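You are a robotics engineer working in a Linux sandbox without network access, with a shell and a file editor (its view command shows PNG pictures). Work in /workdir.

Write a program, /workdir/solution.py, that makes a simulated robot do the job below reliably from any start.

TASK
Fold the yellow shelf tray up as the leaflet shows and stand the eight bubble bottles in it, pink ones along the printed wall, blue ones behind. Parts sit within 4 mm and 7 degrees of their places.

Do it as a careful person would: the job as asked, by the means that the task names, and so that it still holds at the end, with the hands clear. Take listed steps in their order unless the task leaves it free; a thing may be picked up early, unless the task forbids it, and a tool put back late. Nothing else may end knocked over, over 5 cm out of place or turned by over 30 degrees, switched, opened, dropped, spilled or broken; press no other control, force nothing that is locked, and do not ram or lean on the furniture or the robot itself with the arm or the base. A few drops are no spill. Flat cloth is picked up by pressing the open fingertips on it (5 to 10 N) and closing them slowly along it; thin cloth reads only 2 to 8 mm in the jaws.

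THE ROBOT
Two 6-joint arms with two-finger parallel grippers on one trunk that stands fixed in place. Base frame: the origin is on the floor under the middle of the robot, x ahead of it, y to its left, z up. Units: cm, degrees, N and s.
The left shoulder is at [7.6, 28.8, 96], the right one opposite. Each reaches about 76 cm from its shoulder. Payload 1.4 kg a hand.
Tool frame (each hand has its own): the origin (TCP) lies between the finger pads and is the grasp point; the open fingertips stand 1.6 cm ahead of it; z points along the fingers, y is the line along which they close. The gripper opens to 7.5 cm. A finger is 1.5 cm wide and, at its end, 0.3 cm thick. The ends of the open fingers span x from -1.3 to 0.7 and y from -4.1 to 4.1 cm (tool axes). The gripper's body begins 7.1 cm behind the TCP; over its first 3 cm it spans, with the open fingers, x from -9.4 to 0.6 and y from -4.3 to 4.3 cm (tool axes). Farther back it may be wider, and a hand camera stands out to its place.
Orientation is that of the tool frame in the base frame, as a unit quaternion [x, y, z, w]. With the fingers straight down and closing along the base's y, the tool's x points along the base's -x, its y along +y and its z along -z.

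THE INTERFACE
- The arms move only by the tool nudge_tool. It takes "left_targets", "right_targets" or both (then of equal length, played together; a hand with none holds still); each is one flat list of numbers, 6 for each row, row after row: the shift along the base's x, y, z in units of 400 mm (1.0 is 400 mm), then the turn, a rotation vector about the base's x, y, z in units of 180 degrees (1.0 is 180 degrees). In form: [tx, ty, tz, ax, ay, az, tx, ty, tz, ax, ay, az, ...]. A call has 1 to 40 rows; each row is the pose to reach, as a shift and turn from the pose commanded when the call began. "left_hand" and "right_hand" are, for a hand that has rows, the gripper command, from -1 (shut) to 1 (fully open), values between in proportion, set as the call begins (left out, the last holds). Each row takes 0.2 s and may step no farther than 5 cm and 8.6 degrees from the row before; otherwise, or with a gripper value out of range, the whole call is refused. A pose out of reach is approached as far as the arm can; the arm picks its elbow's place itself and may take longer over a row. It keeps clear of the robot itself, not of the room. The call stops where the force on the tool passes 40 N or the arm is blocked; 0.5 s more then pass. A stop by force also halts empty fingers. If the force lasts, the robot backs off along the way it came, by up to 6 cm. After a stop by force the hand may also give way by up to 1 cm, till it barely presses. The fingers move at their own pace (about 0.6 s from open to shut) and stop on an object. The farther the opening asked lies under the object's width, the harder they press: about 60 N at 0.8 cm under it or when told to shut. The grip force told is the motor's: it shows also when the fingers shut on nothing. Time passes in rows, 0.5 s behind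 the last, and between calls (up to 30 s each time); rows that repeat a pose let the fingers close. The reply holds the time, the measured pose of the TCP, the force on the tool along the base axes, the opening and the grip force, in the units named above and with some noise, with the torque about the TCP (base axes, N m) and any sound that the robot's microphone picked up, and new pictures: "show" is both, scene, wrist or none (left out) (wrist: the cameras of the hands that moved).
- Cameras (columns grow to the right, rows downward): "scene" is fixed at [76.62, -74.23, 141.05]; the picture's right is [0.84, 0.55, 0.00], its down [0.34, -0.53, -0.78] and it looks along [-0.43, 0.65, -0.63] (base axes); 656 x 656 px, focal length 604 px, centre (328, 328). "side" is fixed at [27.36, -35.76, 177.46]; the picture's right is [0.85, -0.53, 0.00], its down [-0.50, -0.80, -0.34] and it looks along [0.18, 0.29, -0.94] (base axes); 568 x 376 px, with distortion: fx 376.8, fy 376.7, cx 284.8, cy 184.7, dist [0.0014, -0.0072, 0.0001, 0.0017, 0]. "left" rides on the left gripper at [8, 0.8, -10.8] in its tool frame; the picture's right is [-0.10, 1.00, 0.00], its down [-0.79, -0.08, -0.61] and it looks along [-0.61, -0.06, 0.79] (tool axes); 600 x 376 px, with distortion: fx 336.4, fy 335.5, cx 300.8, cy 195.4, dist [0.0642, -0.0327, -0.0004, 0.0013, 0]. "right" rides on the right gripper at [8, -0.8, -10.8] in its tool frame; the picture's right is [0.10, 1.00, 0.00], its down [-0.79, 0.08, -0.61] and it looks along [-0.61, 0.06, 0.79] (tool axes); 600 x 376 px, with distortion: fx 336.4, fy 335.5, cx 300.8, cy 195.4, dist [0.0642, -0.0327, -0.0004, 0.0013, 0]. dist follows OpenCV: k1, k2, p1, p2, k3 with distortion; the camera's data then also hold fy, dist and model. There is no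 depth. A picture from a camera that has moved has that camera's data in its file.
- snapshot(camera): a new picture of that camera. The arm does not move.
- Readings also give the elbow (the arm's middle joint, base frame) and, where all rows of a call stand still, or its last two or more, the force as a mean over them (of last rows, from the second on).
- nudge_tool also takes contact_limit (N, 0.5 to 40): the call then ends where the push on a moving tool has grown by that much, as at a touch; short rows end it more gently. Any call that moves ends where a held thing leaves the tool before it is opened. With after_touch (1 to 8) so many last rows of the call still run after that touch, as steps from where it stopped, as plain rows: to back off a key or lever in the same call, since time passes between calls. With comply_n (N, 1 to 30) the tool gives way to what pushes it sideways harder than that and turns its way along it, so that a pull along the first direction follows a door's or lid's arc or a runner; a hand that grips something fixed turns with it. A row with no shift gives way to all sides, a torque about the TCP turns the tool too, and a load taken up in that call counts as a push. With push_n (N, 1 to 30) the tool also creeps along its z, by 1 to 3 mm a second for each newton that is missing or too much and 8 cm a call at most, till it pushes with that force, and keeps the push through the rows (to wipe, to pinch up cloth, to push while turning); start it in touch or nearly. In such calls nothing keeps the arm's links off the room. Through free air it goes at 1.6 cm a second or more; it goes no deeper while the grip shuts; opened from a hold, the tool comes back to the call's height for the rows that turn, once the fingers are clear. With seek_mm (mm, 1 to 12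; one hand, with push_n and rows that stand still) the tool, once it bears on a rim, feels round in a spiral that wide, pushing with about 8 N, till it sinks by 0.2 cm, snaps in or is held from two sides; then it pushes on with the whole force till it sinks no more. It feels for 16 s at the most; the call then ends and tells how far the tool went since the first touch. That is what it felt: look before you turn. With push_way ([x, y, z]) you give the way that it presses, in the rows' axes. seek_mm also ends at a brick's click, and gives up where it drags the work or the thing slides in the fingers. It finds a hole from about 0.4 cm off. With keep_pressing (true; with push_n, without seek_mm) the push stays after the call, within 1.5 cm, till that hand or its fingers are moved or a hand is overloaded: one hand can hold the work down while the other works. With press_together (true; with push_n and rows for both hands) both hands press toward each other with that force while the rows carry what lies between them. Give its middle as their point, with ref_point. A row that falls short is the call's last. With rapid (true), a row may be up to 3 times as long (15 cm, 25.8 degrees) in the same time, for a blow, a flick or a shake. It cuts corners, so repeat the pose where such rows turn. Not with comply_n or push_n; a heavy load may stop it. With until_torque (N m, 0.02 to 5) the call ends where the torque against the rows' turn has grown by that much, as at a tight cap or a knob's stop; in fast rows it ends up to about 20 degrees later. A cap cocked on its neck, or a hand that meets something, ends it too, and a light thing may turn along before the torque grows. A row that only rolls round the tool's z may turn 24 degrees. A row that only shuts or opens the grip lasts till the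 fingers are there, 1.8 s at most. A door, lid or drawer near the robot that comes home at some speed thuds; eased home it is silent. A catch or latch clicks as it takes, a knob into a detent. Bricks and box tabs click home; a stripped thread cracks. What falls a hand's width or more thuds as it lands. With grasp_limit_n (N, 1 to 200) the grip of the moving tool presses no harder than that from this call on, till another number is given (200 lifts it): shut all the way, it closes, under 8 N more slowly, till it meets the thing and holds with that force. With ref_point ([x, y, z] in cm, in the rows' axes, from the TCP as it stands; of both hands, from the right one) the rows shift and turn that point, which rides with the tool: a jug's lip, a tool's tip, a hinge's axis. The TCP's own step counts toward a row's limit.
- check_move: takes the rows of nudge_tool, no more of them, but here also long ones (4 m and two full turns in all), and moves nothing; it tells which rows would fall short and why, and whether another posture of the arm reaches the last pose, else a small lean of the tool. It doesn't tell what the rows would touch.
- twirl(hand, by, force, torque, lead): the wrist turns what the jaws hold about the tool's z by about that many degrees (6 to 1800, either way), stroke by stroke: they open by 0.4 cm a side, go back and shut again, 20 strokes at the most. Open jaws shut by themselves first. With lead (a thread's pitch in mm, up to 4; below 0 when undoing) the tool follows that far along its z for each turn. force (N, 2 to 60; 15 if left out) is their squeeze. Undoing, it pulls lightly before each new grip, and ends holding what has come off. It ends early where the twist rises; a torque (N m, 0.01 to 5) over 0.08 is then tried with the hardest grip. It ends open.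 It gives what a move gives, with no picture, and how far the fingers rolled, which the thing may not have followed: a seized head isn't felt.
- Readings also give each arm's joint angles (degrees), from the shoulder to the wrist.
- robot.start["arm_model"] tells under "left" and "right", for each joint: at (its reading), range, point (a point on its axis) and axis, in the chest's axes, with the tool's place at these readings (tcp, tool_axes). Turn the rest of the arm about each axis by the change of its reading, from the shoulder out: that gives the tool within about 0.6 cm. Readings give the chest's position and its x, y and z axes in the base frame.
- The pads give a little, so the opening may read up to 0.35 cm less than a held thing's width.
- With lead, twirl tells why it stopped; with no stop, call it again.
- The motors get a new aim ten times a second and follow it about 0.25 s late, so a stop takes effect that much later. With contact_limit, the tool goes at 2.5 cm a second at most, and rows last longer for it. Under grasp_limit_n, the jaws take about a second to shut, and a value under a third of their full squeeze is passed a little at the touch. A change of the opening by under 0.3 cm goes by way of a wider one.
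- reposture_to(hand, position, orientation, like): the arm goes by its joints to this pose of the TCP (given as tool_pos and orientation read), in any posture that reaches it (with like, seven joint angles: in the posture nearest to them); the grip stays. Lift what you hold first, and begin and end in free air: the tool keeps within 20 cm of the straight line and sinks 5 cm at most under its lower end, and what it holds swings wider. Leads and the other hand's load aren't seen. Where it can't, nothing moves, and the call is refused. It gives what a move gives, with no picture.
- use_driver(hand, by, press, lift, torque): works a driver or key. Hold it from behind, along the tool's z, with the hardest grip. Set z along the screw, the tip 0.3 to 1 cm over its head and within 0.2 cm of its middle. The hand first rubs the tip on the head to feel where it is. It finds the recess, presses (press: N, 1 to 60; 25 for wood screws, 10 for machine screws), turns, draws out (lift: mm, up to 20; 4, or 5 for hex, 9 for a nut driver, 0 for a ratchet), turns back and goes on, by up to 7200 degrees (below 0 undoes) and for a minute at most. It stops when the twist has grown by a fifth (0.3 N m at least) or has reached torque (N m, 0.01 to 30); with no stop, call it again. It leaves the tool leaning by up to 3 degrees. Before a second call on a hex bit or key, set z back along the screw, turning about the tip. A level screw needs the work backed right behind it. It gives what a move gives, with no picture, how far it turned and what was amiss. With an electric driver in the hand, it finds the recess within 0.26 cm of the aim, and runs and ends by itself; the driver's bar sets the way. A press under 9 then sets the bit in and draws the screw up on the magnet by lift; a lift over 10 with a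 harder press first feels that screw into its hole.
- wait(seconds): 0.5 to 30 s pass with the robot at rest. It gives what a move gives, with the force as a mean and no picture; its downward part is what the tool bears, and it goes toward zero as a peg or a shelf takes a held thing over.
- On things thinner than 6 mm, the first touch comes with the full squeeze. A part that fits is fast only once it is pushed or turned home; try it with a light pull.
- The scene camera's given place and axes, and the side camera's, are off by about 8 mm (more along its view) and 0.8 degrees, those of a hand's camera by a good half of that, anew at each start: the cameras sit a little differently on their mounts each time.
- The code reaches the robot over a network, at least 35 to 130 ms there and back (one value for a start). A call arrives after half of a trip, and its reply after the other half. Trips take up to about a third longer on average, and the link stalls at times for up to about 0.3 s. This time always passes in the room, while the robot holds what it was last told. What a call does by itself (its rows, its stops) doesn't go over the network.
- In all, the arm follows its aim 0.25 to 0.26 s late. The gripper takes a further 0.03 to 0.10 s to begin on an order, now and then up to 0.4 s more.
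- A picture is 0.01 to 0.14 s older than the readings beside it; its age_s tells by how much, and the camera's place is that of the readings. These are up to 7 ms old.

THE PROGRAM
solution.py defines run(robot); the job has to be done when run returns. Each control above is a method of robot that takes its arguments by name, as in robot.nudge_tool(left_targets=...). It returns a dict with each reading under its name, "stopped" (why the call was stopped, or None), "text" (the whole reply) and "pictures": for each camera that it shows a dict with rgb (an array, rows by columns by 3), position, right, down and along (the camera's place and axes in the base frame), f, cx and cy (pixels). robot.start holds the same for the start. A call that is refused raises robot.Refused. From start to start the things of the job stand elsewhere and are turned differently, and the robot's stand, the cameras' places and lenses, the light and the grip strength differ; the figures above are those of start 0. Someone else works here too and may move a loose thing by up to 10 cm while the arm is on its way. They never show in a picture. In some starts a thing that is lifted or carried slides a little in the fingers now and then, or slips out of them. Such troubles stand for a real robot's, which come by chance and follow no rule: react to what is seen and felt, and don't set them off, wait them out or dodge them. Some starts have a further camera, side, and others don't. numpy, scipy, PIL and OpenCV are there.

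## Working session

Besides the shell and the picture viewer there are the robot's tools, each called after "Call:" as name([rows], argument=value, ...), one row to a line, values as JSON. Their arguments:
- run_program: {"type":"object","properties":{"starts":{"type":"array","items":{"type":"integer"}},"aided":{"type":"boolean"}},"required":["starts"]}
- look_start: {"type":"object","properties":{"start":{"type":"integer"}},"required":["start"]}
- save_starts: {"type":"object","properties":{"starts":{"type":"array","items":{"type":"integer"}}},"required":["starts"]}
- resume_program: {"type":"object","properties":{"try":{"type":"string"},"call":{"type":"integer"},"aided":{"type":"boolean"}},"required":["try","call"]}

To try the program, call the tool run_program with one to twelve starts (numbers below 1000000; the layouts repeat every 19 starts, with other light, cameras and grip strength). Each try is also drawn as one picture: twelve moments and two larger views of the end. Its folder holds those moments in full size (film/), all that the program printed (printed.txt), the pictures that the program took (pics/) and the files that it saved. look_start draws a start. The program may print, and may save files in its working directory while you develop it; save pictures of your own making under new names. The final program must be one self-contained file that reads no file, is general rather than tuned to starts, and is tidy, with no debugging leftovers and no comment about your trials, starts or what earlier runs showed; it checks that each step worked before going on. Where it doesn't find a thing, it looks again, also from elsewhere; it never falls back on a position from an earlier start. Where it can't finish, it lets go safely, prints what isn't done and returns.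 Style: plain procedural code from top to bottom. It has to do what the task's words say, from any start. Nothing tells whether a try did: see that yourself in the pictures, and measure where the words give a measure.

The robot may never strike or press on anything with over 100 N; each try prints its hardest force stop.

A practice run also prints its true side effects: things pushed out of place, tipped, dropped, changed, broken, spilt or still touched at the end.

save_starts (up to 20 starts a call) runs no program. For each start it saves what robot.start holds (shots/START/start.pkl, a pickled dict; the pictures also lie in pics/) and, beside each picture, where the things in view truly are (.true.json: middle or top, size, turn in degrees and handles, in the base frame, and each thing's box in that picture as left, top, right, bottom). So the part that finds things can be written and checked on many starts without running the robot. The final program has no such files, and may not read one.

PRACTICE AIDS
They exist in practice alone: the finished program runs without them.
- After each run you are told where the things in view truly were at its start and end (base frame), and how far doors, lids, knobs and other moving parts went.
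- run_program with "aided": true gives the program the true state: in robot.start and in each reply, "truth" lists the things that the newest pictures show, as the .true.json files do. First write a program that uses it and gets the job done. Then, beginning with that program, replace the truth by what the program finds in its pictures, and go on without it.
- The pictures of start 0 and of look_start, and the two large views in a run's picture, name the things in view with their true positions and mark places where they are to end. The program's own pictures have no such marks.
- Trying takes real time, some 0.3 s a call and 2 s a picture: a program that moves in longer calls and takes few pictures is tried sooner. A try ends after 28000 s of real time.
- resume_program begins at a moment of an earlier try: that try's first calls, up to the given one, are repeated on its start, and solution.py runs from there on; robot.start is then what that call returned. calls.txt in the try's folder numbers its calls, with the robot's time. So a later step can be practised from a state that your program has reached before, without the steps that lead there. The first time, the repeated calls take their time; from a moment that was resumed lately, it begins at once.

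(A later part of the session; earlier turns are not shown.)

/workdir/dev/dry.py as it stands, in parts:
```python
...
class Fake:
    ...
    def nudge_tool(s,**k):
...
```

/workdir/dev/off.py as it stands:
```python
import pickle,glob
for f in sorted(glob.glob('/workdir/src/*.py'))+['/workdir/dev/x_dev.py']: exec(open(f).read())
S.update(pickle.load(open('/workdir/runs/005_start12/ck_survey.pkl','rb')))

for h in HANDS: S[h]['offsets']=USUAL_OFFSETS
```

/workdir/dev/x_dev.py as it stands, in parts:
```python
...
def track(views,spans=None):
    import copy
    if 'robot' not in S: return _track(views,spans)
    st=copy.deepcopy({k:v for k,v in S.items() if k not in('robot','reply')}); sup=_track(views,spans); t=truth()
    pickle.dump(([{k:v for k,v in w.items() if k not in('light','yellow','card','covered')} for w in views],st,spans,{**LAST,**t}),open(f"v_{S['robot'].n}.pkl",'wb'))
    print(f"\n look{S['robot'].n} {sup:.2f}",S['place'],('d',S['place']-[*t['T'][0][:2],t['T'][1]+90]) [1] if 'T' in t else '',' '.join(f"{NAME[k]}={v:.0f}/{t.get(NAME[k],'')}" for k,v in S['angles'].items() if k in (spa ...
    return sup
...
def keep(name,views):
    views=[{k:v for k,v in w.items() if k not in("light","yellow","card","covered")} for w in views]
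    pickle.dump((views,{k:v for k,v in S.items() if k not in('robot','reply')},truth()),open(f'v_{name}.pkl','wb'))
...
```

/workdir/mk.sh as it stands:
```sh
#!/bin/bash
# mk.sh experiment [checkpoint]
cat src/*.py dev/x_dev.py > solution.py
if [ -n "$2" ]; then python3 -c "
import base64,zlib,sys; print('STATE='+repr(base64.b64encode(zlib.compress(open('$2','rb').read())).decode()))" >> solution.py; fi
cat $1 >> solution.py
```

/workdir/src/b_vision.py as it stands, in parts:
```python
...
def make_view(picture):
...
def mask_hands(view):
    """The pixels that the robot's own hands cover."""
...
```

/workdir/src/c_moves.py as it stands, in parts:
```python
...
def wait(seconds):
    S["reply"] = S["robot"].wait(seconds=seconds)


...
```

```bash
cd /workdir; head -c 3500 runs/096_start19/printed.txt; echo; grep -h "STOP" runs/*/printed.txt | sed 's/(the readings.*//' | sort | uniq -c | sort -rn | head -40; cat dev/tv.py; ls runs/096_start19 runs/096_start19/pics | head -80
```

```text
rms 0.7975262461995856 13 [ 43.39  -1.89 -18.39] [ 0.21 -0.56  0.6   0.36  1.19  1.1   1.32  0.66 -0.22 -0.16  0.06] [ 0.05 -0.49  0.61  2.66  1.09  0.86  1.28  0.79  0.82  0.16  0.05]

checkpoint survey call 37
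clock 61.9
left -1 22 [44. -4. 17.] [2.5 3.  3.  3.  3. ] 19.9
left 1 -3 [44. -4. 17.] [0.7 2.3 3.  2.7 1.5] 9.7
right -1 30 [ 44.   4. -17.] [2.5 2.8 3.  3.  3. ] 18.2
right 1 54 [ 44.   4. -17.] [0.7 0.9 1.1 1.3 1.5] 15.7

move blue [ 42.33 -30.22] [ 42.5 -35. ] 1.5 15 gap 2.88 10 [-0.09 -0.07  0.59] in jaws 10 [-0.03 -0.1  -0.08] [-0.77  0.57]
move pink [ 56.01 -28.84] [ 56. -35.] 1.5 15 gap 2.88 15 [-0.4  -0.07  0.67] in jaws 27 [-0.03 -0.1   0.06] [-0.61 -0.22]
move blue [40.85 25.58] [36.5 35. ] 1.5 15 gap 2.86 18 [-0.04  0.05  0.63] in jaws 17 [0.04 0.02 0.01] [ 0.28 -0.27]
move pink [49.11 22.31] [52. 35.] 1.5 15 gap 2.86 18 [-0.22  0.04  0.65] in jaws 24 [0.06 0.1  0.02] [ 0.6  -0.49]
 look114 0.91 [ 43.27  -1.91 -18.49] [-0.73 -0.11 -0.49] fw=48/-0.0
 [pinch T=([44.3, -2.1, 74.2], -109.0, 0) g0.0/46 F1,1,1 [-7.15  5.59  1.26]]
RETRY begin_walls () the wall is not in the jaws

 look122 0.71 [ 43.46  -2.19 -18.81] [-0.74 -0.09  0.19] fw=95/0.2

 look126 0.68 [ 43.47  -2.16 -18.77] [-0.73 -0.06  0.23] fw=97/0.2
 [pinch T=([44.2, -2.1, 74.1], -109.0, 0) g0.0/46 F0,0,0 [-5.21  5.76  2.01]]
RETRY begin_walls () the wall is not in the jaws

 look134 0.67 [ 43.48  -2.13 -18.73] [-0.72 -0.03  0.27] fw=96/0.2

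 look138 0.93 [ 43.48  -2.14 -18.73] [-0.72 -0.04  0.27] fw=25/0.2

 look143 0.99 [ 43.39  -2.64 -18.94] [-0.81 -0.54  0.06] fw=5/0.2
 [touch  g7.22/3 F-6,-1,0 H3,0,16 [-10.63   5.91   0.21]] [touch T=([44.5, -2.2, 74.1], -110.0, 0) row=1.1 g7.23/4 F-8,0,0 H4,0,14 [-10.29   6.14   0.15]] [1 fw=1.0 g7.01/6 F-12,-2,19 H5,0,15] [0 fw=2.4 g6.91/18 F-12,-3,18 H3,1,15] [-3 fw=6.8 g6.9/17 F-13,-2,18 H4,0,16] [-6 fw=11.2 g6.86/15 F-13,-3,17 H3,0,16] [-8 fw=13.8 g6.85/13 F-14,-2,18 H4,-0,16] [-10 fw=16.5 g6.82/12 F-13,-3,18 H4,-1,16] [-12 fw=19.7 g6.78/10 F-13,-2,17 H4,-0,16] [-15 fw=23.8 g6.74/8 F-14,-1,19 H4,0,15] [-18 T=([44.6, -2.2, 74.1], -111.0, 0) fw=26.4 g6.37/8 F-14,-2,18 H4,-0,15] [-21 fw=29.6 g6.14/11 F-13,-2,19 H4,-0,17] [rest fw=14.0 g7.5/0 F1,0,-1 H4,-0,18]

 look164 0.98 [ 43.93  -2.3  -21.58] [-0.67 -0.1  -0.58] fw=14/13.9
 [touch  g7.23/2 F-7,1,0 H4,0,16 [-10.44   5.69   0.11]] [1 T=([44.7, -2.2, 74.1], -111.0, 0) g7.06/8 F-12,-0,16 H3,0,16]
  STOP call 170 stopped in row 2 (right hand): the force on the tool passed its limit at 40 N (the readings are from after the stop); the commanded pose is now the measured one

RETRY begin_walls () stopped in row 2 (right hand): the force on the tool passed its limit at 40 N (the readings are from after the stop); the commanded pose is now the measured one

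 look179 0.68 [ 43.91  -2.64 -21.59] [-0.69 -0.04 -0.59] fw=95/14.2

 look183 0.68 [ 43.86  -2.65 -21.56] [-0.74 -0.05 -0.56] fw=97/14.2
 [pinch T=([44.6, -2.6, 74.1], -111.0, 0) g0.0/43 F1,-0,-1 [-5.35  5.69  1.96]]
RETRY begin_walls () the wall is not in the jaws

 look191 0.71 [ 43.88  -2.62 -21.56] [-0.72 -0.02 -0.56] fw=105/14.2

 look195 0.95 [ 43.86  -2.64 -21.6 ] [-0.74 -0.04 -0.6 ] fw=25/14.2

 look200 0.98 [ 43.94  -2.63 -22.05] [-0.66 -0.03 -1.05] fw=14/14.2
 [touch  g7.2/3 F-8,1,3 H3,-1,14 [-10.47   5.62   0.06]] [1 T=([44.6, -2.6, 74.1], -112.0, 0) fw=15.1 g7.01/7 F-13,-1,20 H3,2,14] [0 fw=16.3 g6.77/16 F-12,-1,20 H3,0,15] [-3 fw=20.2 g6.74/14 F-13,-1,20 H4,-0,16] [-6 fw=24.3 g6.69/11 F-13,-1,19 H3,0,16] [-8 T=
      3   STOP call 282 stopped in row 5 (right hand): the held thing left the tool; the commanded pose is now the measured one
      1 fw 14 [-10.76  -4.54  -0.16] [ 1. -1.  4.] [-10.2   -4.54  -0.1 ] [-1.  1.  1.] [-1.  6. 16.] 0.6 | 4:1.0 [-9.69 -0.01] [-14.  -4.   2.]   STOP call 76 stopped in row 2 (left hand): the force on the tool passed its limit at 49 N 
      1 fw 11 [-10.64  -4.19   0.65] [-0.  0. -1.] [-4.62 -3.69  0.89] [-1. -2.  1.] [ 8.  1. 34.] 1.1 |   STOP call 83 stopped in row 3 (left hand): the force on the tool passed its limit at 48 N 
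      1 bw S 10 P 22 (6.1, 4.1) (6.03, 7.1) [ 0. -1. 23.] | 1.3/6/6.03/c-3.4/22 3.2/6/5.99/c-3.4/23 6.0/6/5.99/c-3.9/23 8.7/11/5.99/c-3.7/25 10.8/10/5.96/c-3.9/25   STOP call 47 stopped in row 4 (right hand): the force on the tool passed its limit at 40 N 
      1 bw 14 [10.68 -4.2  -0.1 ] [-1. -0.  1.] [ 9.25 -4.22 -0.38] [15. -2.  4.] [-10.   1.  30.] -0.0 |   STOP call 45 stopped in row 2 (left hand): the force on the tool passed its limit at 40 N 
      1 bw (5.18, 5.3) (5.14, 14.6) [-1.  0. 29.] | 6.6/14/5.14/[-0. -2. 33.] 12.4/13/5.11/[ 0. -5. 35.] 18.2/11/5.07/[-2. -4. 37.]   STOP call 34 stopped in row 6 (right hand): the force on the tool passed its limit at 41 N 
      1 5:0.1>0.1 [-9.92  0.03][-12.  -2.] 10:3.1>3.1 [-9.86  0.36][-12.  -3.] 15:6.9>7.4 [-9.74  0.69][-10.  -4.]   STOP call 67 stopped in row 3 (left hand): the force on the tool passed its limit at 40 N 
      1 5:-0.0>-0.0 [ 8.86 -0.24][15.  0.]   STOP call 44 stopped in row 3 (left hand): the force on the tool passed its limit at 40 N 
      1   STOP call 93 stopped in row 10 (right hand): the force on the tool passed its limit at 54 N 
      1   STOP call 85 stopped in row 2 (left hand): the force on the tool passed its limit at 48 N 
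      1   STOP call 81 stopped in row 3 (left hand): the force on the tool passed its limit at 48 N 
      1   STOP call 79 stopped in row 2 (left hand): the force on the tool passed its limit at 48 N 
      1   STOP call 78 stopped in row 1 (left hand): the force on the tool passed its limit at 40 N 
      1   STOP call 75 stopped in row 4 (left hand): the force on the tool passed its limit at 41 N 
      1   STOP call 74 stopped in row 2 (left hand): the force on the tool passed its limit at 48 N 
      1   STOP call 73 stopped in row 2 (left hand): the force on the tool passed its limit at 41 N 
      1   STOP call 72 stopped in row 3 (left hand): the force on the tool passed its limit at 48 N 
      1   STOP call 69 stopped in row 2 (left hand): the force on the tool passed its limit at 49 N 
      1   STOP call 67 stopped in row 3 (left hand): the force on the tool passed its limit at 49 N 
      1   STOP call 65 stopped in row 2 (left hand): the force on the tool passed its limit at 49 N 
      1   STOP call 62 stopped in row 2 (left hand): the force on the tool passed its limit at 47 N 
      1   STOP call 60 stopped in row 3 (left hand): the force on the tool passed its limit at 47 N 
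      1   STOP call 58 stopped in row 4 (left hand): the force on the tool passed its limit at 40 N 
      1   STOP call 58 stopped in row 3 (left hand): the force on the tool passed its limit at 44 N 
      1   STOP call 54 stopped in row 2 (left hand): the force on the tool passed its limit at 40 N 
      1   STOP call 53 stopped in row 3 (left hand): the force on the tool passed its limit at 42 N 
      1   STOP call 51 stopped in row 3 (left hand): the force on the tool passed its limit at 40 N 
      1   STOP call 50 stopped in row 7 (right hand): the force on the tool passed its limit at 40 N 
      1   STOP call 48 stopped in row 1 (right hand): the force on the tool passed its limit at 40 N 
      1   STOP call 44 stopped in row 4 (left hand): the force on the tool passed its limit at 40 N 
      1   STOP call 405 stopped in row 19 (left hand): the force on the tool passed its limit at 42 N 
      1   STOP call 382 stopped in row 16 (left hand): the held thing left the tool; the commanded pose is now the measured one
      1   STOP call 379 stopped in row 5 (left hand): the held thing left the tool; the commanded pose is now the measured one
      1   STOP call 376 stopped in row 6 (left hand): the held thing left the tool; the commanded pose is now the measured one
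      1   STOP call 374 stopped in row 4 (left hand): the held thing left the tool; the commanded pose is now the measured one
      1   STOP call 34 stopped in row 1 (right hand): the force on the tool passed its limit at 40 N 
      1   STOP call 33 stopped in row 7 (right hand): the force on the tool passed its limit at 40 N 
      1   STOP call 33 stopped in row 2 (left hand): the arm was blocked (hand on the other arm); the commanded pose is now the measured one
      1   STOP call 31 stopped in row 2 (left hand): the arm was blocked (hand on the other arm); the commanded pose is now the measured one
      1   STOP call 30 stopped in row 3 (left hand): the force on the tool passed its limit at 40 N 
# tv.py [-d] files... : replay saved looks
exec(open('/workdir/dev/off.py').read())
import sys,time
def draw(v,cam):
    im=(255*(v['rgb'][...,::-1]/255.)**.7).astype('u1').copy(); im[v['covered']>0]//=2
    fr=inverse(cam)@tray_frame(S['place']); m,n=match_edges(v,fr,S['angles'],3)
    for sh in outlines(S['angles']):
        P=apply(fr,sh)
        if P[:,2].min()>2: cv2.polylines(im,[np.round(project(v,P)*16).astype(np.int32)],True,(255,80,0),1,cv2.LINE_AA,4)
    for p in m[2]: cv2.circle(im,tuple(np.round(p).astype(int)),1,(0,0,255),-1)
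    return im
ims=[]
for f in sys.argv[1:]:
    V,st,spans,t=pickle.load(open(f,'rb')); S.update(st); S.pop('robot',None)
    V=[{**v,**make_view(v)} for v in V]; p0=S['place'].copy(); t0=time.time()
    sup=track(V,spans)
    print(f[5:],f'{sup:.2f}',p0,S['place'],S['place']-[*t['T'][0][:2],t['T'][1]+90] if 'T' in t else '',' '.join(f"{NAME[k]}={v:.0f}/{t.get(NAME[k],'')}" for k,v in S['angles'].items() if k in (spans or {}) or abs(v-t.get(NAME[k],v))>4),f'{time.time()-t0:.1f}s')
    ims+=[draw(v,c) for v,c in zip(V,S.get('cams') or fit_tray(V,[hand_camera(v) for v in V],(8,4,3))[0])]
ims=ims[:6]
if len(ims)%2: ims.append(ims[0]*0)
cv2.imwrite('pics/a.png',cv2.resize(np.vstack([np.hstack(ims[i:i+2]) for i in range(0,len(ims),2)]),None,fx=.85,fy=.85,interpolation=cv2.INTER_AREA))
runs/096_start19:
calls.txt
ck_survey.pkl
film
film.png
pics
printed.txt
solution.py
v_114.pkl
v_122.pkl
v_126.pkl
v_134.pkl
v_138.pkl
v_143.pkl
v_164.pkl
v_179.pkl
v_183.pkl
v_191.pkl
v_195.pkl
v_200.pkl

runs/096_start19/pics:
000_left.json
000_left.png
000_right.json
000_right.png
000_scene.json
000_scene.png
000_side.json
000_side.png
003_left.json
003_left.png
006_left.json
006_left.png
008_left.json
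008_left.png
011_left.json
011_left.png
014_right.json
014_right.png
017_right.json
017_right.png
020_right.json
020_right.png
022_right.json
022_right.png
026_left.json
026_left.png
029_left.json
029_left.png
031_left.json
031_left.png
034_left.json
034_left.png
038_right.json
038_right.png
040_right.json
040_right.png
043_right.json
043_right.png
045_right.json
045_right.png
055_right.json
055_right.png
060_right.json
060_right.png
063_right.json
063_right.png
075_right.json
075_right.png
080_right.json
080_right.png
084_right.json
084_right.png
095_left.json
095_left.png
102_left.json
102_left.png
105_left.json
105_left.png
```

```bash
cd /workdir; python3 dev/tv.py runs/096_start19/v_{114,134,143,179}.pkl; python3 dev/mont.py 0.6 3 'runs/096_start19/pics/0{55,60,63,75,80,84}_right.png' 2>/dev/null; cat dev/mont.py; python3 dev/tv.py runs/096_start19/v_{114,134,143,179}.pkl >/dev/null
```

```text
import sys,cv2,glob,os,numpy as np
if os.path.exists('/workdir/pics/a.png'): os.remove('/workdir/pics/a.png')
# mont.py scale cols file[:x,y,w,h] ...
sc=float(sys.argv[1]); cols=int(sys.argv[2]); ims=[]
for f,c in [(f,a.split(':')[1:]) for a in sys.argv[3:] for f in sorted(glob.glob(a.split(':')[0]))]:
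    im=cv2.imread(f)
    if c: x,y,w,h=map(int,c[0].split(',')); im=im[y:y+h,x:x+w]
    k=sc*(float(c[1]) if len(c)>1 else 1)
    im=cv2.resize((255*(im/255.)**.75).astype('u1'),None,fx=k,fy=k,interpolation=cv2.INTER_CUBIC if k>1 else cv2.INTER_AREA)
    cv2.putText(im,f.split('/')[-1][:-4],(3,14),0,.5,(0,255,0),1); ims.append(im)
H=max(i.shape[0] for i in ims); W=max(i.shape[1] for i in ims)
ims=[np.pad(i,((0,H-i.shape[0]),(0,W-i.shape[1]),(0,0))) for i in ims]
while len(ims)%cols: ims.append(ims[0]*0)
cv2.imwrite('/workdir/pics/a.png',np.vstack([np.hstack(ims[i:i+cols]) for i in range(0,len(ims),cols)]))Traceback (most recent call last):
  File "/workdir/dev/tv.py", line 16, in <module>
    sup=track(V,spans)
  File "<string>", line 45, in track
  File "<string>", line 401, in track
  File "<string>", line 369, in fit_tray
  File "<string>", line 265, in match_edges
KeyError: 'covered'
Traceback (most recent call last):
  File "/workdir/dev/tv.py", line 16, in <module>
    sup=track(V,spans)
  File "<string>", line 45, in track
  File "<string>", line 401, in track
  File "<string>", line 369, in fit_tray
  File "<string>", line 265, in match_edges
KeyError: 'covered'
```

View /workdir/pics/a.png

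```text
The path /workdir/pics/a.png does not exist. Please provide a valid path.
```

```bash
cd /workdir; python3 - <<'E'
p='dev/tv.py'; s=open(p).read()
s=s.replace("V=[{**v,**make_view(v)} for v in V];","V=[{**v,**make_view(v)} for v in V]; V=[dict(v,covered=mask_hands(v)) for v in V];").replace("(spans or {})","(spans or [{}])[0]")
open(p,'w').write(s)
p='dev/x_dev.py'; s=open(p).read()
s=s.replace("if k not in('light','yellow','card','covered')","if k not in('light','yellow','card','covered','blue','pink','red','bottle')").replace('if k not in("light","yellow","card","covered")',"if k not in('light','yellow','card','covered','blue','pink','red','bottle')")
open(p,'w').write(s)
E
python3 dev/tv.py runs/096_start19/v_{114,134,143,179}.pkl; cp pics/a.png pics/b.png; python3 dev/mont.py 0.7 3 runs/096_start19/pics/0{55,60,63,75,80,84}_right.png; df -h . | tail -1; du -sh runs
```

```text
096_start19/v_114.pkl 0.91 [ 43.39  -1.89 -18.39] [ 43.27  -1.91 -18.49] [-0.73 -0.11 -0.49] fw=48/-0.0 0.4s
096_start19/v_134.pkl 0.67 [ 43.47  -2.16 -18.77] [ 43.48  -2.13 -18.73] [-0.72 -0.03  0.27] fw=96/0.2 0.4s
096_start19/v_143.pkl 0.99 [ 43.48  -2.14 -18.73] [ 43.39  -2.64 -18.94] [-0.81 -0.54  0.06] fw=5/0.2 0.3s
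096_start19/v_179.pkl 0.68 [ 43.93  -2.3  -21.58] [ 43.91  -2.64 -21.59] [-0.69 -0.04 -0.59] fw=95/14.2 0.4s
/dev/vda        252G  3.5G   78G   5% /
2.0G	runs
```

View /workdir/pics/b.png

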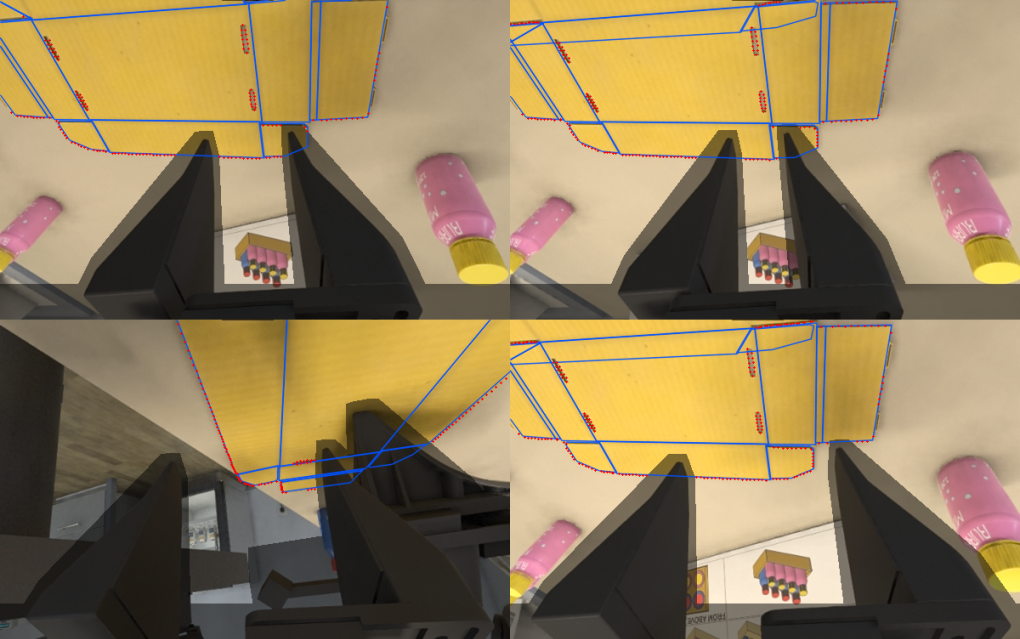

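View /workdir/pics/a.png

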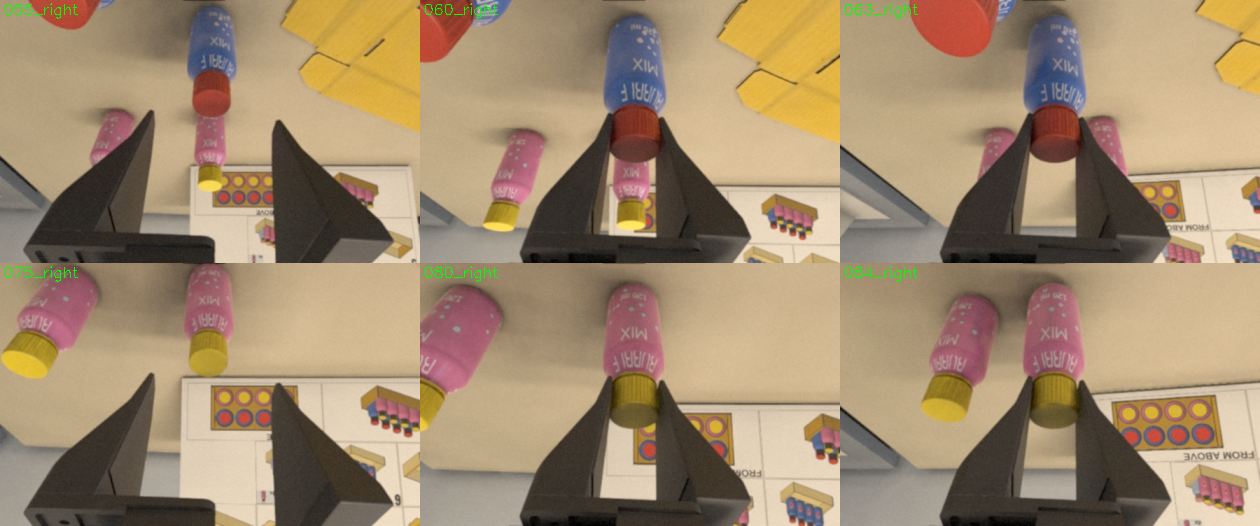

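```bash
cd /workdir; sed -n '166,172p;209,213p' runs/096_start19/calls.txt | cut -c1-420; cat > dev/e45.py <<'E'
def run(robot):
    print({k:v for k,v in robot.start.items() if k not in('truth','pictures','text','arm_model')})
    for i in range(12):
        r=robot.nudge_tool(left_targets=[0.]*6); print(r['right_force'],r['right_torque'],r['right_tool_pos'],r['stopped'])
    for i in range(6):
        r=robot.wait(seconds=3); print(r['right_force'],r['right_torque'],r['right_tool_pos'],r['stopped'])
E
./mk.sh dev/e45.py
```

```text
166 263.6 s nudge_tool
167 265.2 s nudge_tool
168 266.8 s nudge_tool
169 267.9 s nudge_tool
170 268.7 s nudge_tool
171 271.1 s nudge_tool
172 272.7 s nudge_tool
209 348.1 s nudge_tool
210 350.3 s nudge_tool
211 352.4 s nudge_tool
212 353.2 s nudge_tool
```

Call:
resume_program(try="096_start19", call=169)

```text
start 19: the program ran to its end; ended at 298 s after 18 calls; force stops 0; side effects: shelf tray is still touched; shelf tray front is still touched; picture: runs/097_start19/film.png
truly, at the start (base frame, cm): yellow shelf tray middle [44.0, -1.8, 74.1], turned -108.0 degrees; small bubble bottle middle [41.3, 25.5, 79.9], turned 4.0 degrees; small bubble bottle middle [42.9, -30.2, 79.9], turned 167.0 degrees; small bubble bottle middle [44.5, 34.3, 79.9], turned 35.0 degrees; small bubble bottle middle [36.6, -38.7, 79.9], turned 72.0 degrees; small bubble bottle middle [56.8, -29.0, 79.9], turned 7.0 degrees; small bubble bottle middle [49.6, 22.2, 79.9], turned -28.0 degrees; small bubble bottle middle [58.8, -42.8, 79.9], turned 13.0 degrees; small bubble bottle middle [63.6, 21.7, 79.9], turned 69.0 degrees; yellow shelf tray left front ear middle [40.6, 12.5, 74.1], turned to -0.0 degrees (shut 90.0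, open 0.0); yellow shelf tray front wall middle [36.5, 0.7, 74.1], turned to -0.0 degrees (shut 90.0, open 0.0); yellow shelf tray left outer wall middle [48.1, 10.5, 74.1], turned to 0.0 degrees (shut 90.0, open 0.0); yellow shelf tray left wall top middle [49.0, 13.2, 74.1], turned to -0.0 degrees (shut 90.0, open 0.0); yellow shelf tray left inner wall middle [49.8, 15.8, 74.1], turned to -0.0 degrees (shut 90.0, open 0.0); yellow shelf tray right front ear middle [32.7, -11.3, 74.1], turned to 0.0 degrees (shut 90.0, open 0.0); yellow shelf tray left back ear middle [55.3, 7.6, 74.1], turned to 0.0 degrees (shut 90.0, open 0.0)
truly, at the end (base frame, cm): yellow shelf tray middle [44.7, -2.3, 74.1], turned -112.0 degrees; small bubble bottle middle [37.3, 34.9, 79.9], turned 20.0 degrees; small bubble bottle middle [43.2, -35.0, 79.9], turned 159.0 degrees; small bubble bottle middle [44.5, 34.3, 79.9], turned 35.0 degrees; small bubble bottle middle [36.6, -38.7, 79.9], turned 72.0 degrees; small bubble bottle middle [56.4, -35.0, 79.9], turned 0.0 degrees; small bubble bottle middle [53.0, 35.0, 79.9], turned -12.0 degrees; small bubble bottle middle [58.8, -42.8, 79.9], turned 13.0 degrees; small bubble bottle middle [63.6, 21.7, 79.9], turned 69.0 degrees; yellow shelf tray left front ear middle [42.2, 12.3, 74.7], turned to 0.1 degrees (shut 90.0, open 0.0); yellow shelf tray front wall middle [37.4, 0.6, 74.7], turned to 13.8 degrees (shut 90.0, open 0.0); yellow shelf tray back wall middle [52.1, -5.2, 74.2], turned to 0.2 degrees (shut 90.0, open 0.0); yellow shelf tray left outer wall middle [49.5, 9.8, 74.2], turned to 0.1 degrees (shut 90.0, open 0.0); yellow shelf tray right outer wall middle [39.9, -14.3, 74.2], turned to 1.0 degrees (shut 90.0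, open 0.0); yellow shelf tray left wall top middle [50.6, 12.4, 74.2], turned to -0.0 degrees (shut 90.0, open 0.0); yellow shelf tray right back ear middle [47.3, -16.8, 74.2], turned to 0.0 degrees (shut 90.0, open 0.0)
truly, parts that move: yellow shelf tray left front ear turns from 90 (shut) to 0 (open) degrees: -0 at the start, -0 to 0.2 on the way, 0.1 at the end; yellow shelf tray front wall turns from 90 (shut) to 0 (open) degrees: -0 at the start, -0 to 29.6 on the way, 13.8 at the end; yellow shelf tray left outer wall turns from 90 (shut) to 0 (open) degrees: 0 at the start, 0 to 0.1 on the way, 0.1 at the end; yellow shelf tray left wall top turns from 90 (shut) to 0 (open) degrees: -0 at the start, -0 to -0 on the way, -0 at the end; yellow shelf tray left inner wall turns from 90 (shut) to 0 (open) degrees: -0 at the start, -0 to -0 on the way, -0 at the end; yellow shelf tray right front ear turns from 90 (shut) to 0 (open) degrees: 0 at the start, 0 to 0.1 on the way, 0.1 at the end; yellow shelf tray left back ear turns from 90 (shut) to 0 (open) degrees: 0 at the start, 0 to 0 on the way, 0 at the end; yellow shelf tray right inner wall turns from 90 (shut) to 0 (open) degrees: -0 at the start, -0 to -0 on the way, -0 at the end
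{'stopped': None, 'clock': 267.9, 'left_tool_pos': [41.0, 5.88, 75.87], 'left_orientation': [0.791, 0.531, -0.235, 0.192], 'left_force': [-11.1, 3.9, 16.7], 'left_torque': [-0.23, -0.43, 0.03], 'left_finger_gap': 7.06, 'left_grasp_force': 7.7, 'left_joint angles': [26.6, 43.4, 0.0, 99.2, 30.5, 55.2, -83.5], 'left_elbow': [24.02, 21.0, 115.22], 'right_tool_pos': [43.9, -3.44, 76.04], 'right_orientation': [0.147, 0.961, 0.227, 0.049], 'right_force': [3.5, -1.4, 15.3], 'right_torque': [0.05, -0.06, -0.05], 'right_finger_gap': 0.0, 'right_grasp_force': 45.7, 'right_joint angles': [24.8, 47.2, 0.0, 95.9, 17.0, 71.6, 45.5], 'right_elbow': [25.4, -21.0, 113.9], "left joints allow a turn about the tool's z of": [30.0, -210.0], 'chest position': [-0.05, 0.0, 95.99], 'chest axes': [[1.0, 0.0, 0.0006], [0.0, 1.0, 0.0], [-0.0006, 0.0, 1.0]]}
[3.8, -2.7, 15.6] [0.05, -0.06, -0.1] [43.9, -3.44, 76.03] None
[3.3, -1.4, 15.4] [0.05, -0.07, -0.05] [43.9, -3.44, 76.03] None
[3.8, -1.6, 17.0] [0.04, -0.09, -0.07] [43.9, -3.44, 76.04] None
[5.3, -2.1, 17.1] [0.02, -0.06, -0.04] [43.9, -3.44, 76.04] None
[3.4, -1.4, 15.8] [0.04, -0.03, -0.01] [43.9, -3.44, 76.04] None
[5.0, -1.6, 15.6] [0.05, -0.07, -0.07] [43.9, -3.44, 76.04] None
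[3.7, -2.3, 15.7] [0.06, -0.06, -0.05] [43.9, -3.44, 76.04] None
[4.1, -1.6, 15.5] [0.04, -0.06, -0.09] [43.91, -3.44, 76.04] None
[4.3, -1.8, 16.0] [0.05, -0.07, -0.06] [43.91, -3.44, 76.04] None
[3.9, -0.5, 15.8] [0.04, -0.07, -0.04] [43.91, -3.44, 76.04] None
[4.6, -1.7, 15.2] [0.06, -0.05, -0.06] [43.91, -3.44, 76.04] None
[4.4, -1.7, 16.0] [0.0, -0.08, -0.04] [43.91, -3.44, 76.04] None
[4.0, -1.8, 15.3] [0.03, 0.01, -0.04] [43.92, -3.44, 76.04] None
[4.0, -2.1, 15.5] [0.06, -0.04, -0.07] [43.92, -3.44, 76.04] None
[4.6, -1.7, 15.8] [0.01, -0.02, -0.03] [43.93, -3.45, 76.04] None
[4.5, -2.3, 16.0] [0.04, -0.01, -0.04] [43.93, -3.45, 76.04] None
[3.8, -2.0, 15.2] [0.07, -0.01, -0.01] [43.94, -3.45, 76.04] None
[4.0, -2.4, 15.8] [0.04, 0.01, -0.03] [43.94, -3.45, 76.04] None
```

```bash
cd /workdir && ls && wc -l src/*.py dev/x_dev.py && cat mk.sh && cat src/a_arms.py
```

```text
ck_pre.pkl
dev
mk.sh
pics
runs
shots
solution.py
src
start0
  279 src/a_arms.py
  407 src/b_vision.py
  123 src/b_w_table.py
   99 src/c_moves.py
   85 src/d0_survey.py
  289 src/d_fold.py
  110 src/e_ends.py
  186 src/f_bottles.py
   36 src/g_run.py
   89 dev/x_dev.py
 1703 total
#!/bin/bash
# mk.sh experiment [checkpoint]
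cat src/*.py dev/x_dev.py > solution.py
if [ -n "$2" ]; then python3 -c "
import base64,zlib,sys; print('STATE='+repr(base64.b64encode(zlib.compress(open('$2','rb').read())).decode()))" >> solution.py; fi
cat $1 >> solution.py
"""Fold a roll-end shelf tray and stand eight bottles in it.

Units are cm, degrees and N. The tray's frame has its origin on the table under the middle
of its floor, x toward the back wall, y toward the left end and z up.
"""
import re

import cv2
import numpy as np
from scipy import ndimage
from scipy.optimize import least_squares
from scipy.spatial.transform import Rotation

HANDS = ("left", "right")
SIDE = {"left": 1, "right": -1}
OTHER = {"left": "right", "right": "left"}
JOINTS = [0, 1, 3, 4, 5, 6]
TABLE_Z = 74.0
UP = np.array([0.0, 0.0, 1.0])
DOWN = np.diag([-1.0, 1.0, -1.0])
TIP = np.array([0.6, 0.0, 1.6])
SERVO_GAIN = np.array([400.0, 420, 420, 13, 12, 10])
FLEX_SHARE = np.array([0.3, 0.3, 0.3, 0.13, 0.13, 0.13])
USUAL_OFFSETS = np.array([0, -0.5, 0.5, 0, 0, 0, 1.3, 0.8, 0.3, 0, 0.1])
OFFSET_SPREAD = np.array([0.5, 0.6, 0.6, 2.5, 2.5, 2.5, 0.3, 0.2, 1.0, 0.4, 0.2])

S = {}


class Trouble(Exception):
    """A step that could not be done."""


class Halted(Trouble):
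    """A move that the robot cut short."""


# ---------------------------------------------------------------- geometry

def unit(v):
    v = np.asarray(v, float)
    return v / np.linalg.norm(v, axis=-1, keepdims=True)


def turn(axis, degrees):
    x, y, z = axis
    k = np.array([[0, -z, y], [z, 0, -x], [-y, x, 0]], float)
    a = np.radians(degrees)
    return np.eye(3) + np.sin(a) * k + (1 - np.cos(a)) * k @ k


def rot_x(degrees):
    return turn((1, 0, 0), degrees)


def rot_y(degrees):
    return turn((0, 1, 0), degrees)


def rot_z(degrees):
    return turn((0, 0, 1), degrees)


def rotvec(matrix):
    return Rotation.from_matrix(matrix).as_rotvec()


def from_rotvec(vector):
    return cv2.Rodrigues(np.asarray(vector, float))[0]


def pose(position, rotation=np.eye(3)):
    out = np.eye(4)
    out[:3, :3] = rotation
    out[:3, 3] = position
    return out


def inverse(frame):
    return pose(-frame[:3, :3].T @ frame[:3, 3], frame[:3, :3].T)


def apply(frame, points):
    return np.asarray(points, float) @ frame[:3, :3].T + frame[:3, 3]


def blend(a, b, t):
    swing = from_rotvec(t * rotvec(b[:3, :3] @ a[:3, :3].T))
    return pose(a[:3, 3] + t * (b[:3, 3] - a[:3, 3]), swing @ a[:3, :3])


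def apart(a, b):
    """Distance and angle between two poses."""
    angle = np.degrees(np.linalg.norm(rotvec(b[:3, :3] @ a[:3, :3].T)))
    return np.linalg.norm(b[:3, 3] - a[:3, 3]), angle


# ---------------------------------------------------------------- arms

def load_arms(start):
    chest = np.array(start["chest position"], float)
    for hand in HANDS:
        model = start["arm_model"][hand]
        axes = Rotation.from_matrix(np.array(model["tool_axes"]).T).as_matrix()
        S[hand] = {
            "at": np.array(model["at"])[JOINTS],
            "range": np.array(model["range"])[JOINTS],
            "points": np.array(model["point"])[JOINTS] + chest,
            "axes": unit(np.array(model["axis"])[JOINTS]),
            "home": pose(np.array(model["tcp"]) + chest, axes),
            "offsets": USUAL_OFFSETS,
            "bias": np.zeros(6),
            "command": reading(hand, start),
            "joints": np.array(start[hand + "_joint angles"])[JOINTS],
        }


def reading(hand, reply):
    axes = Rotation.from_quat(reply[hand + "_orientation"]).as_matrix()
    return pose(reply[hand + "_tool_pos"], axes)


def forward(hand, joints):
    """The tool's pose, with each joint's place and axis."""
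    arm = S[hand]
    frame, points, axes = np.eye(4), [], []
    for point, axis, angle in zip(arm["points"], arm["axes"], joints - arm["at"]):
        points.append(apply(frame, point))
        axes.append(frame[:3, :3] @ axis)
        swing = turn(axis, angle)
        frame = frame @ pose(point - swing @ point, swing)
    return frame @ arm["home"], np.array(points), np.array(axes)


def true_forward(hand, joints, offsets=None):
    """The same with the arm's offsets: six zero errors, the sag of wrist and shoulder, and a shift."""
    offsets = S[hand]["offsets"] if offsets is None else offsets
    true = joints + offsets[:6]
    true[3] += offsets[6] * np.sin(np.radians(joints[1:4].sum()))
    true[1] += offsets[7] * np.sin(np.radians(joints[1]))
    frame, points, axes = forward(hand, true)
    return pose(offsets[8:]) @ frame, points + offsets[8:], axes


def solve(hand, goal, joints=None):
    """Joint readings that put the tool at goal, and how far they miss it."""
    arm = S[hand]
    if joints is None:
        dx, dy = goal[:2, 3] - arm["points"][0, :2]
        joints = np.array([np.degrees(np.arctan2(dy, dx)) * arm["axes"][0, 2], 30, 70, 50, 90, 0])
    for _ in range(30):
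        tool, points, axes = true_forward(hand, joints)
        error = np.r_[goal[:3, 3] - tool[:3, 3], 20 * rotvec(goal[:3, :3] @ tool[:3, :3].T)]
        if np.linalg.norm(error) < 0.01:
            break
        jacobian = np.vstack([np.cross(axes, tool[:3, 3] - points).T, 20 * axes.T])
        step = np.degrees(np.linalg.solve(jacobian.T @ jacobian + np.eye(6), jacobian.T @ error))
        step *= min(1.0, 25 / np.abs(step).max())
        joints = np.clip(joints + step, *arm["range"].T)
    return joints, np.linalg.norm(error)


def room(hand, goal):
    """Degrees that the tightest joint has to spare at goal; negative out of reach."""
    joints, miss = solve(hand, goal)
    if miss > 0.05:
        return -miss
    low, high = S[hand]["range"].T
    return min((joints - low - [0, 0, 14, 0, 0, 0]).min(), (high - joints).min())


def corrected(hand, read, joints, offsets=None, bias=0.0):
    """Where the tool truly is when the motors tell the pose read."""
    true = true_forward(hand, joints - FLEX_SHARE * bias, offsets)[0]
    return true @ inverse(forward(hand, joints)[0]) @ read


def tool(hand):
    joints = np.array(S["reply"][hand + "_joint angles"])[JOINTS]
    return corrected(hand, reading(hand, S["reply"]), joints, bias=S[hand]["bias"])


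def aim(hand):
    """Where the tool was last told to be."""
    return true_forward(hand, S[hand]["joints"])[0]


def joints_now(hand):
    """The joint angles, refined on the finer reading of the tool's pose."""
    joints = np.array(S["reply"][hand + "_joint angles"])[JOINTS]
    return solve(hand, tool(hand), joints)[0]


def bias_for(hand, goal, force, point=TIP):
    """The joint offsets with which the soft joints exert a force (base axes) at a point of the tool."""
    joints = solve(hand, goal, S[hand]["joints"])[0]
    frame, points, axes = true_forward(hand, joints)
    torques = np.cross(axes, apply(frame, point) - points) @ force / 100
    return np.degrees(torques / SERVO_GAIN) / (1 - FLEX_SHARE)


def line(start, goal, step=3.0, swing=6.5):
    distance, angle = apart(start, goal)
    count = max(1, int(np.ceil(distance / step)), int(np.ceil(angle / swing)))
    return [blend(start, goal, (i + 1) / count) for i in range(count)]


def through(hand, goals, step=3.0, swing=6.5):
    path = [aim(hand)]
    for goal in goals:
        path += line(path[-1], goal, step, swing)
    return path[1:]


def targets(hand, commands):
    base = S[hand]["command"]
    rows = [np.r_[(row[:3, 3] - base[:3, 3]) / 40, rotvec(row[:3, :3] @ base[:3, :3].T) / np.pi] for row in commands]
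    return np.concatenate(rows).tolist()


def allowed(hand, *goals):
    """Whether the robot would let the arm take these poses, for all that its own body is near."""
    commands = [forward(hand, solve(hand, goal)[0])[0] for goal in goals]
    return "fall short" not in S["robot"].check_move(**{hand + "_targets": targets(hand, commands)})["text"]


def play(paths, grips=None, hold=0, biases=None, **options):
    """Run the hands through their lists of poses, while their biases fade to the new ones."""
    count, commands = 0, {}
    for hand, path in paths.items():
        arm, commands[hand] = S[hand], []
        joints, bias = arm["joints"], (biases or {}).get(hand, np.zeros(6))
        steps = max(len(path), int(np.abs(bias - arm["bias"]).max() / 2) + 1)
        for i in range(steps):
            goal = path[(i + 1) * len(path) // steps - 1] if (i + 1) * len(path) >= steps else aim(hand)
            joints, miss = solve(hand, goal, joints)
            if miss > 0.3:
                raise Trouble(f"the {hand} arm cannot reach {goal[:3, 3].round(1)}")
            now = arm["bias"] + (bias - arm["bias"]) * (i + 1) / steps
            commands[hand].append((forward(hand, joints + now)[0], joints, now))
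        count = max(count, steps + hold)
    for hand, gap in (grips or {}).items():
        options[hand + "_hand"] = float(np.clip(gap / 3.75 - 1, -1, 1))
    for first in range(0, count, 40):
        rows = {hand: (rows + rows[-1:] * count)[first:min(count, first + 40)] for hand, rows in commands.items()}
        for hand in rows:
            options[hand + "_targets"] = targets(hand, [row for row, _, _ in rows[hand]])
        reply = S["reply"] = S["robot"].nudge_tool(**options)
        S["clicks"] += str(reply.get("heard", "")).count("click")
        short = re.search(r"out of reach.*?row (\d+)", reply["text"])
        for hand in rows:
            arm = S[hand]
            arm["command"], arm["joints"], arm["bias"] = rows[hand][int(short[1]) - 1 if short else -1]
        if reply["stopped"]:
            halted = [hand for hand in HANDS if hand in rows or f"({hand} hand)" in reply["stopped"]]
            for hand in halted:
                S[hand].update(bias=np.zeros(6), command=reading(hand, reply), adrift=True)
                S[hand]["joints"] = joints_now(hand)
            if "left the tool" in reply["stopped"] and not any(S[hand].get("holds") for hand in halted):
                rest = {hand: through(hand, path[-1:], 0.5, 3) for hand, path in paths.items()}
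                return play(rest, None, hold, biases, **options)
        if reply["stopped"] or short:
            raise Halted(reply["stopped"] or "a pose was out of reach")


def resync(hand):
    """After a stop the robot's aim is known only roughly: in free air, give it an absolute one."""
    arm = S[hand]
    command = forward(hand, arm["joints"])[0]
    S["reply"] = S["robot"].reposture_to(
        hand=hand, position=command[:3, 3].tolist(), like=np.insert(arm["joints"], 2, 0).tolist(),
        orientation=Rotation.from_matrix(command[:3, :3]).as_quat().tolist())
    arm.update(command=command, bias=np.zeros(6), adrift=False)


def go(hand, *goals, step=3.0, swing=6.5, gap=None, bias=None, **options):
    grips = None if gap is None else {hand: gap}
    biases = None if bias is None else {hand: bias}
    play({hand: through(hand, goals, step, swing)}, grips, biases=biases, **options)
```

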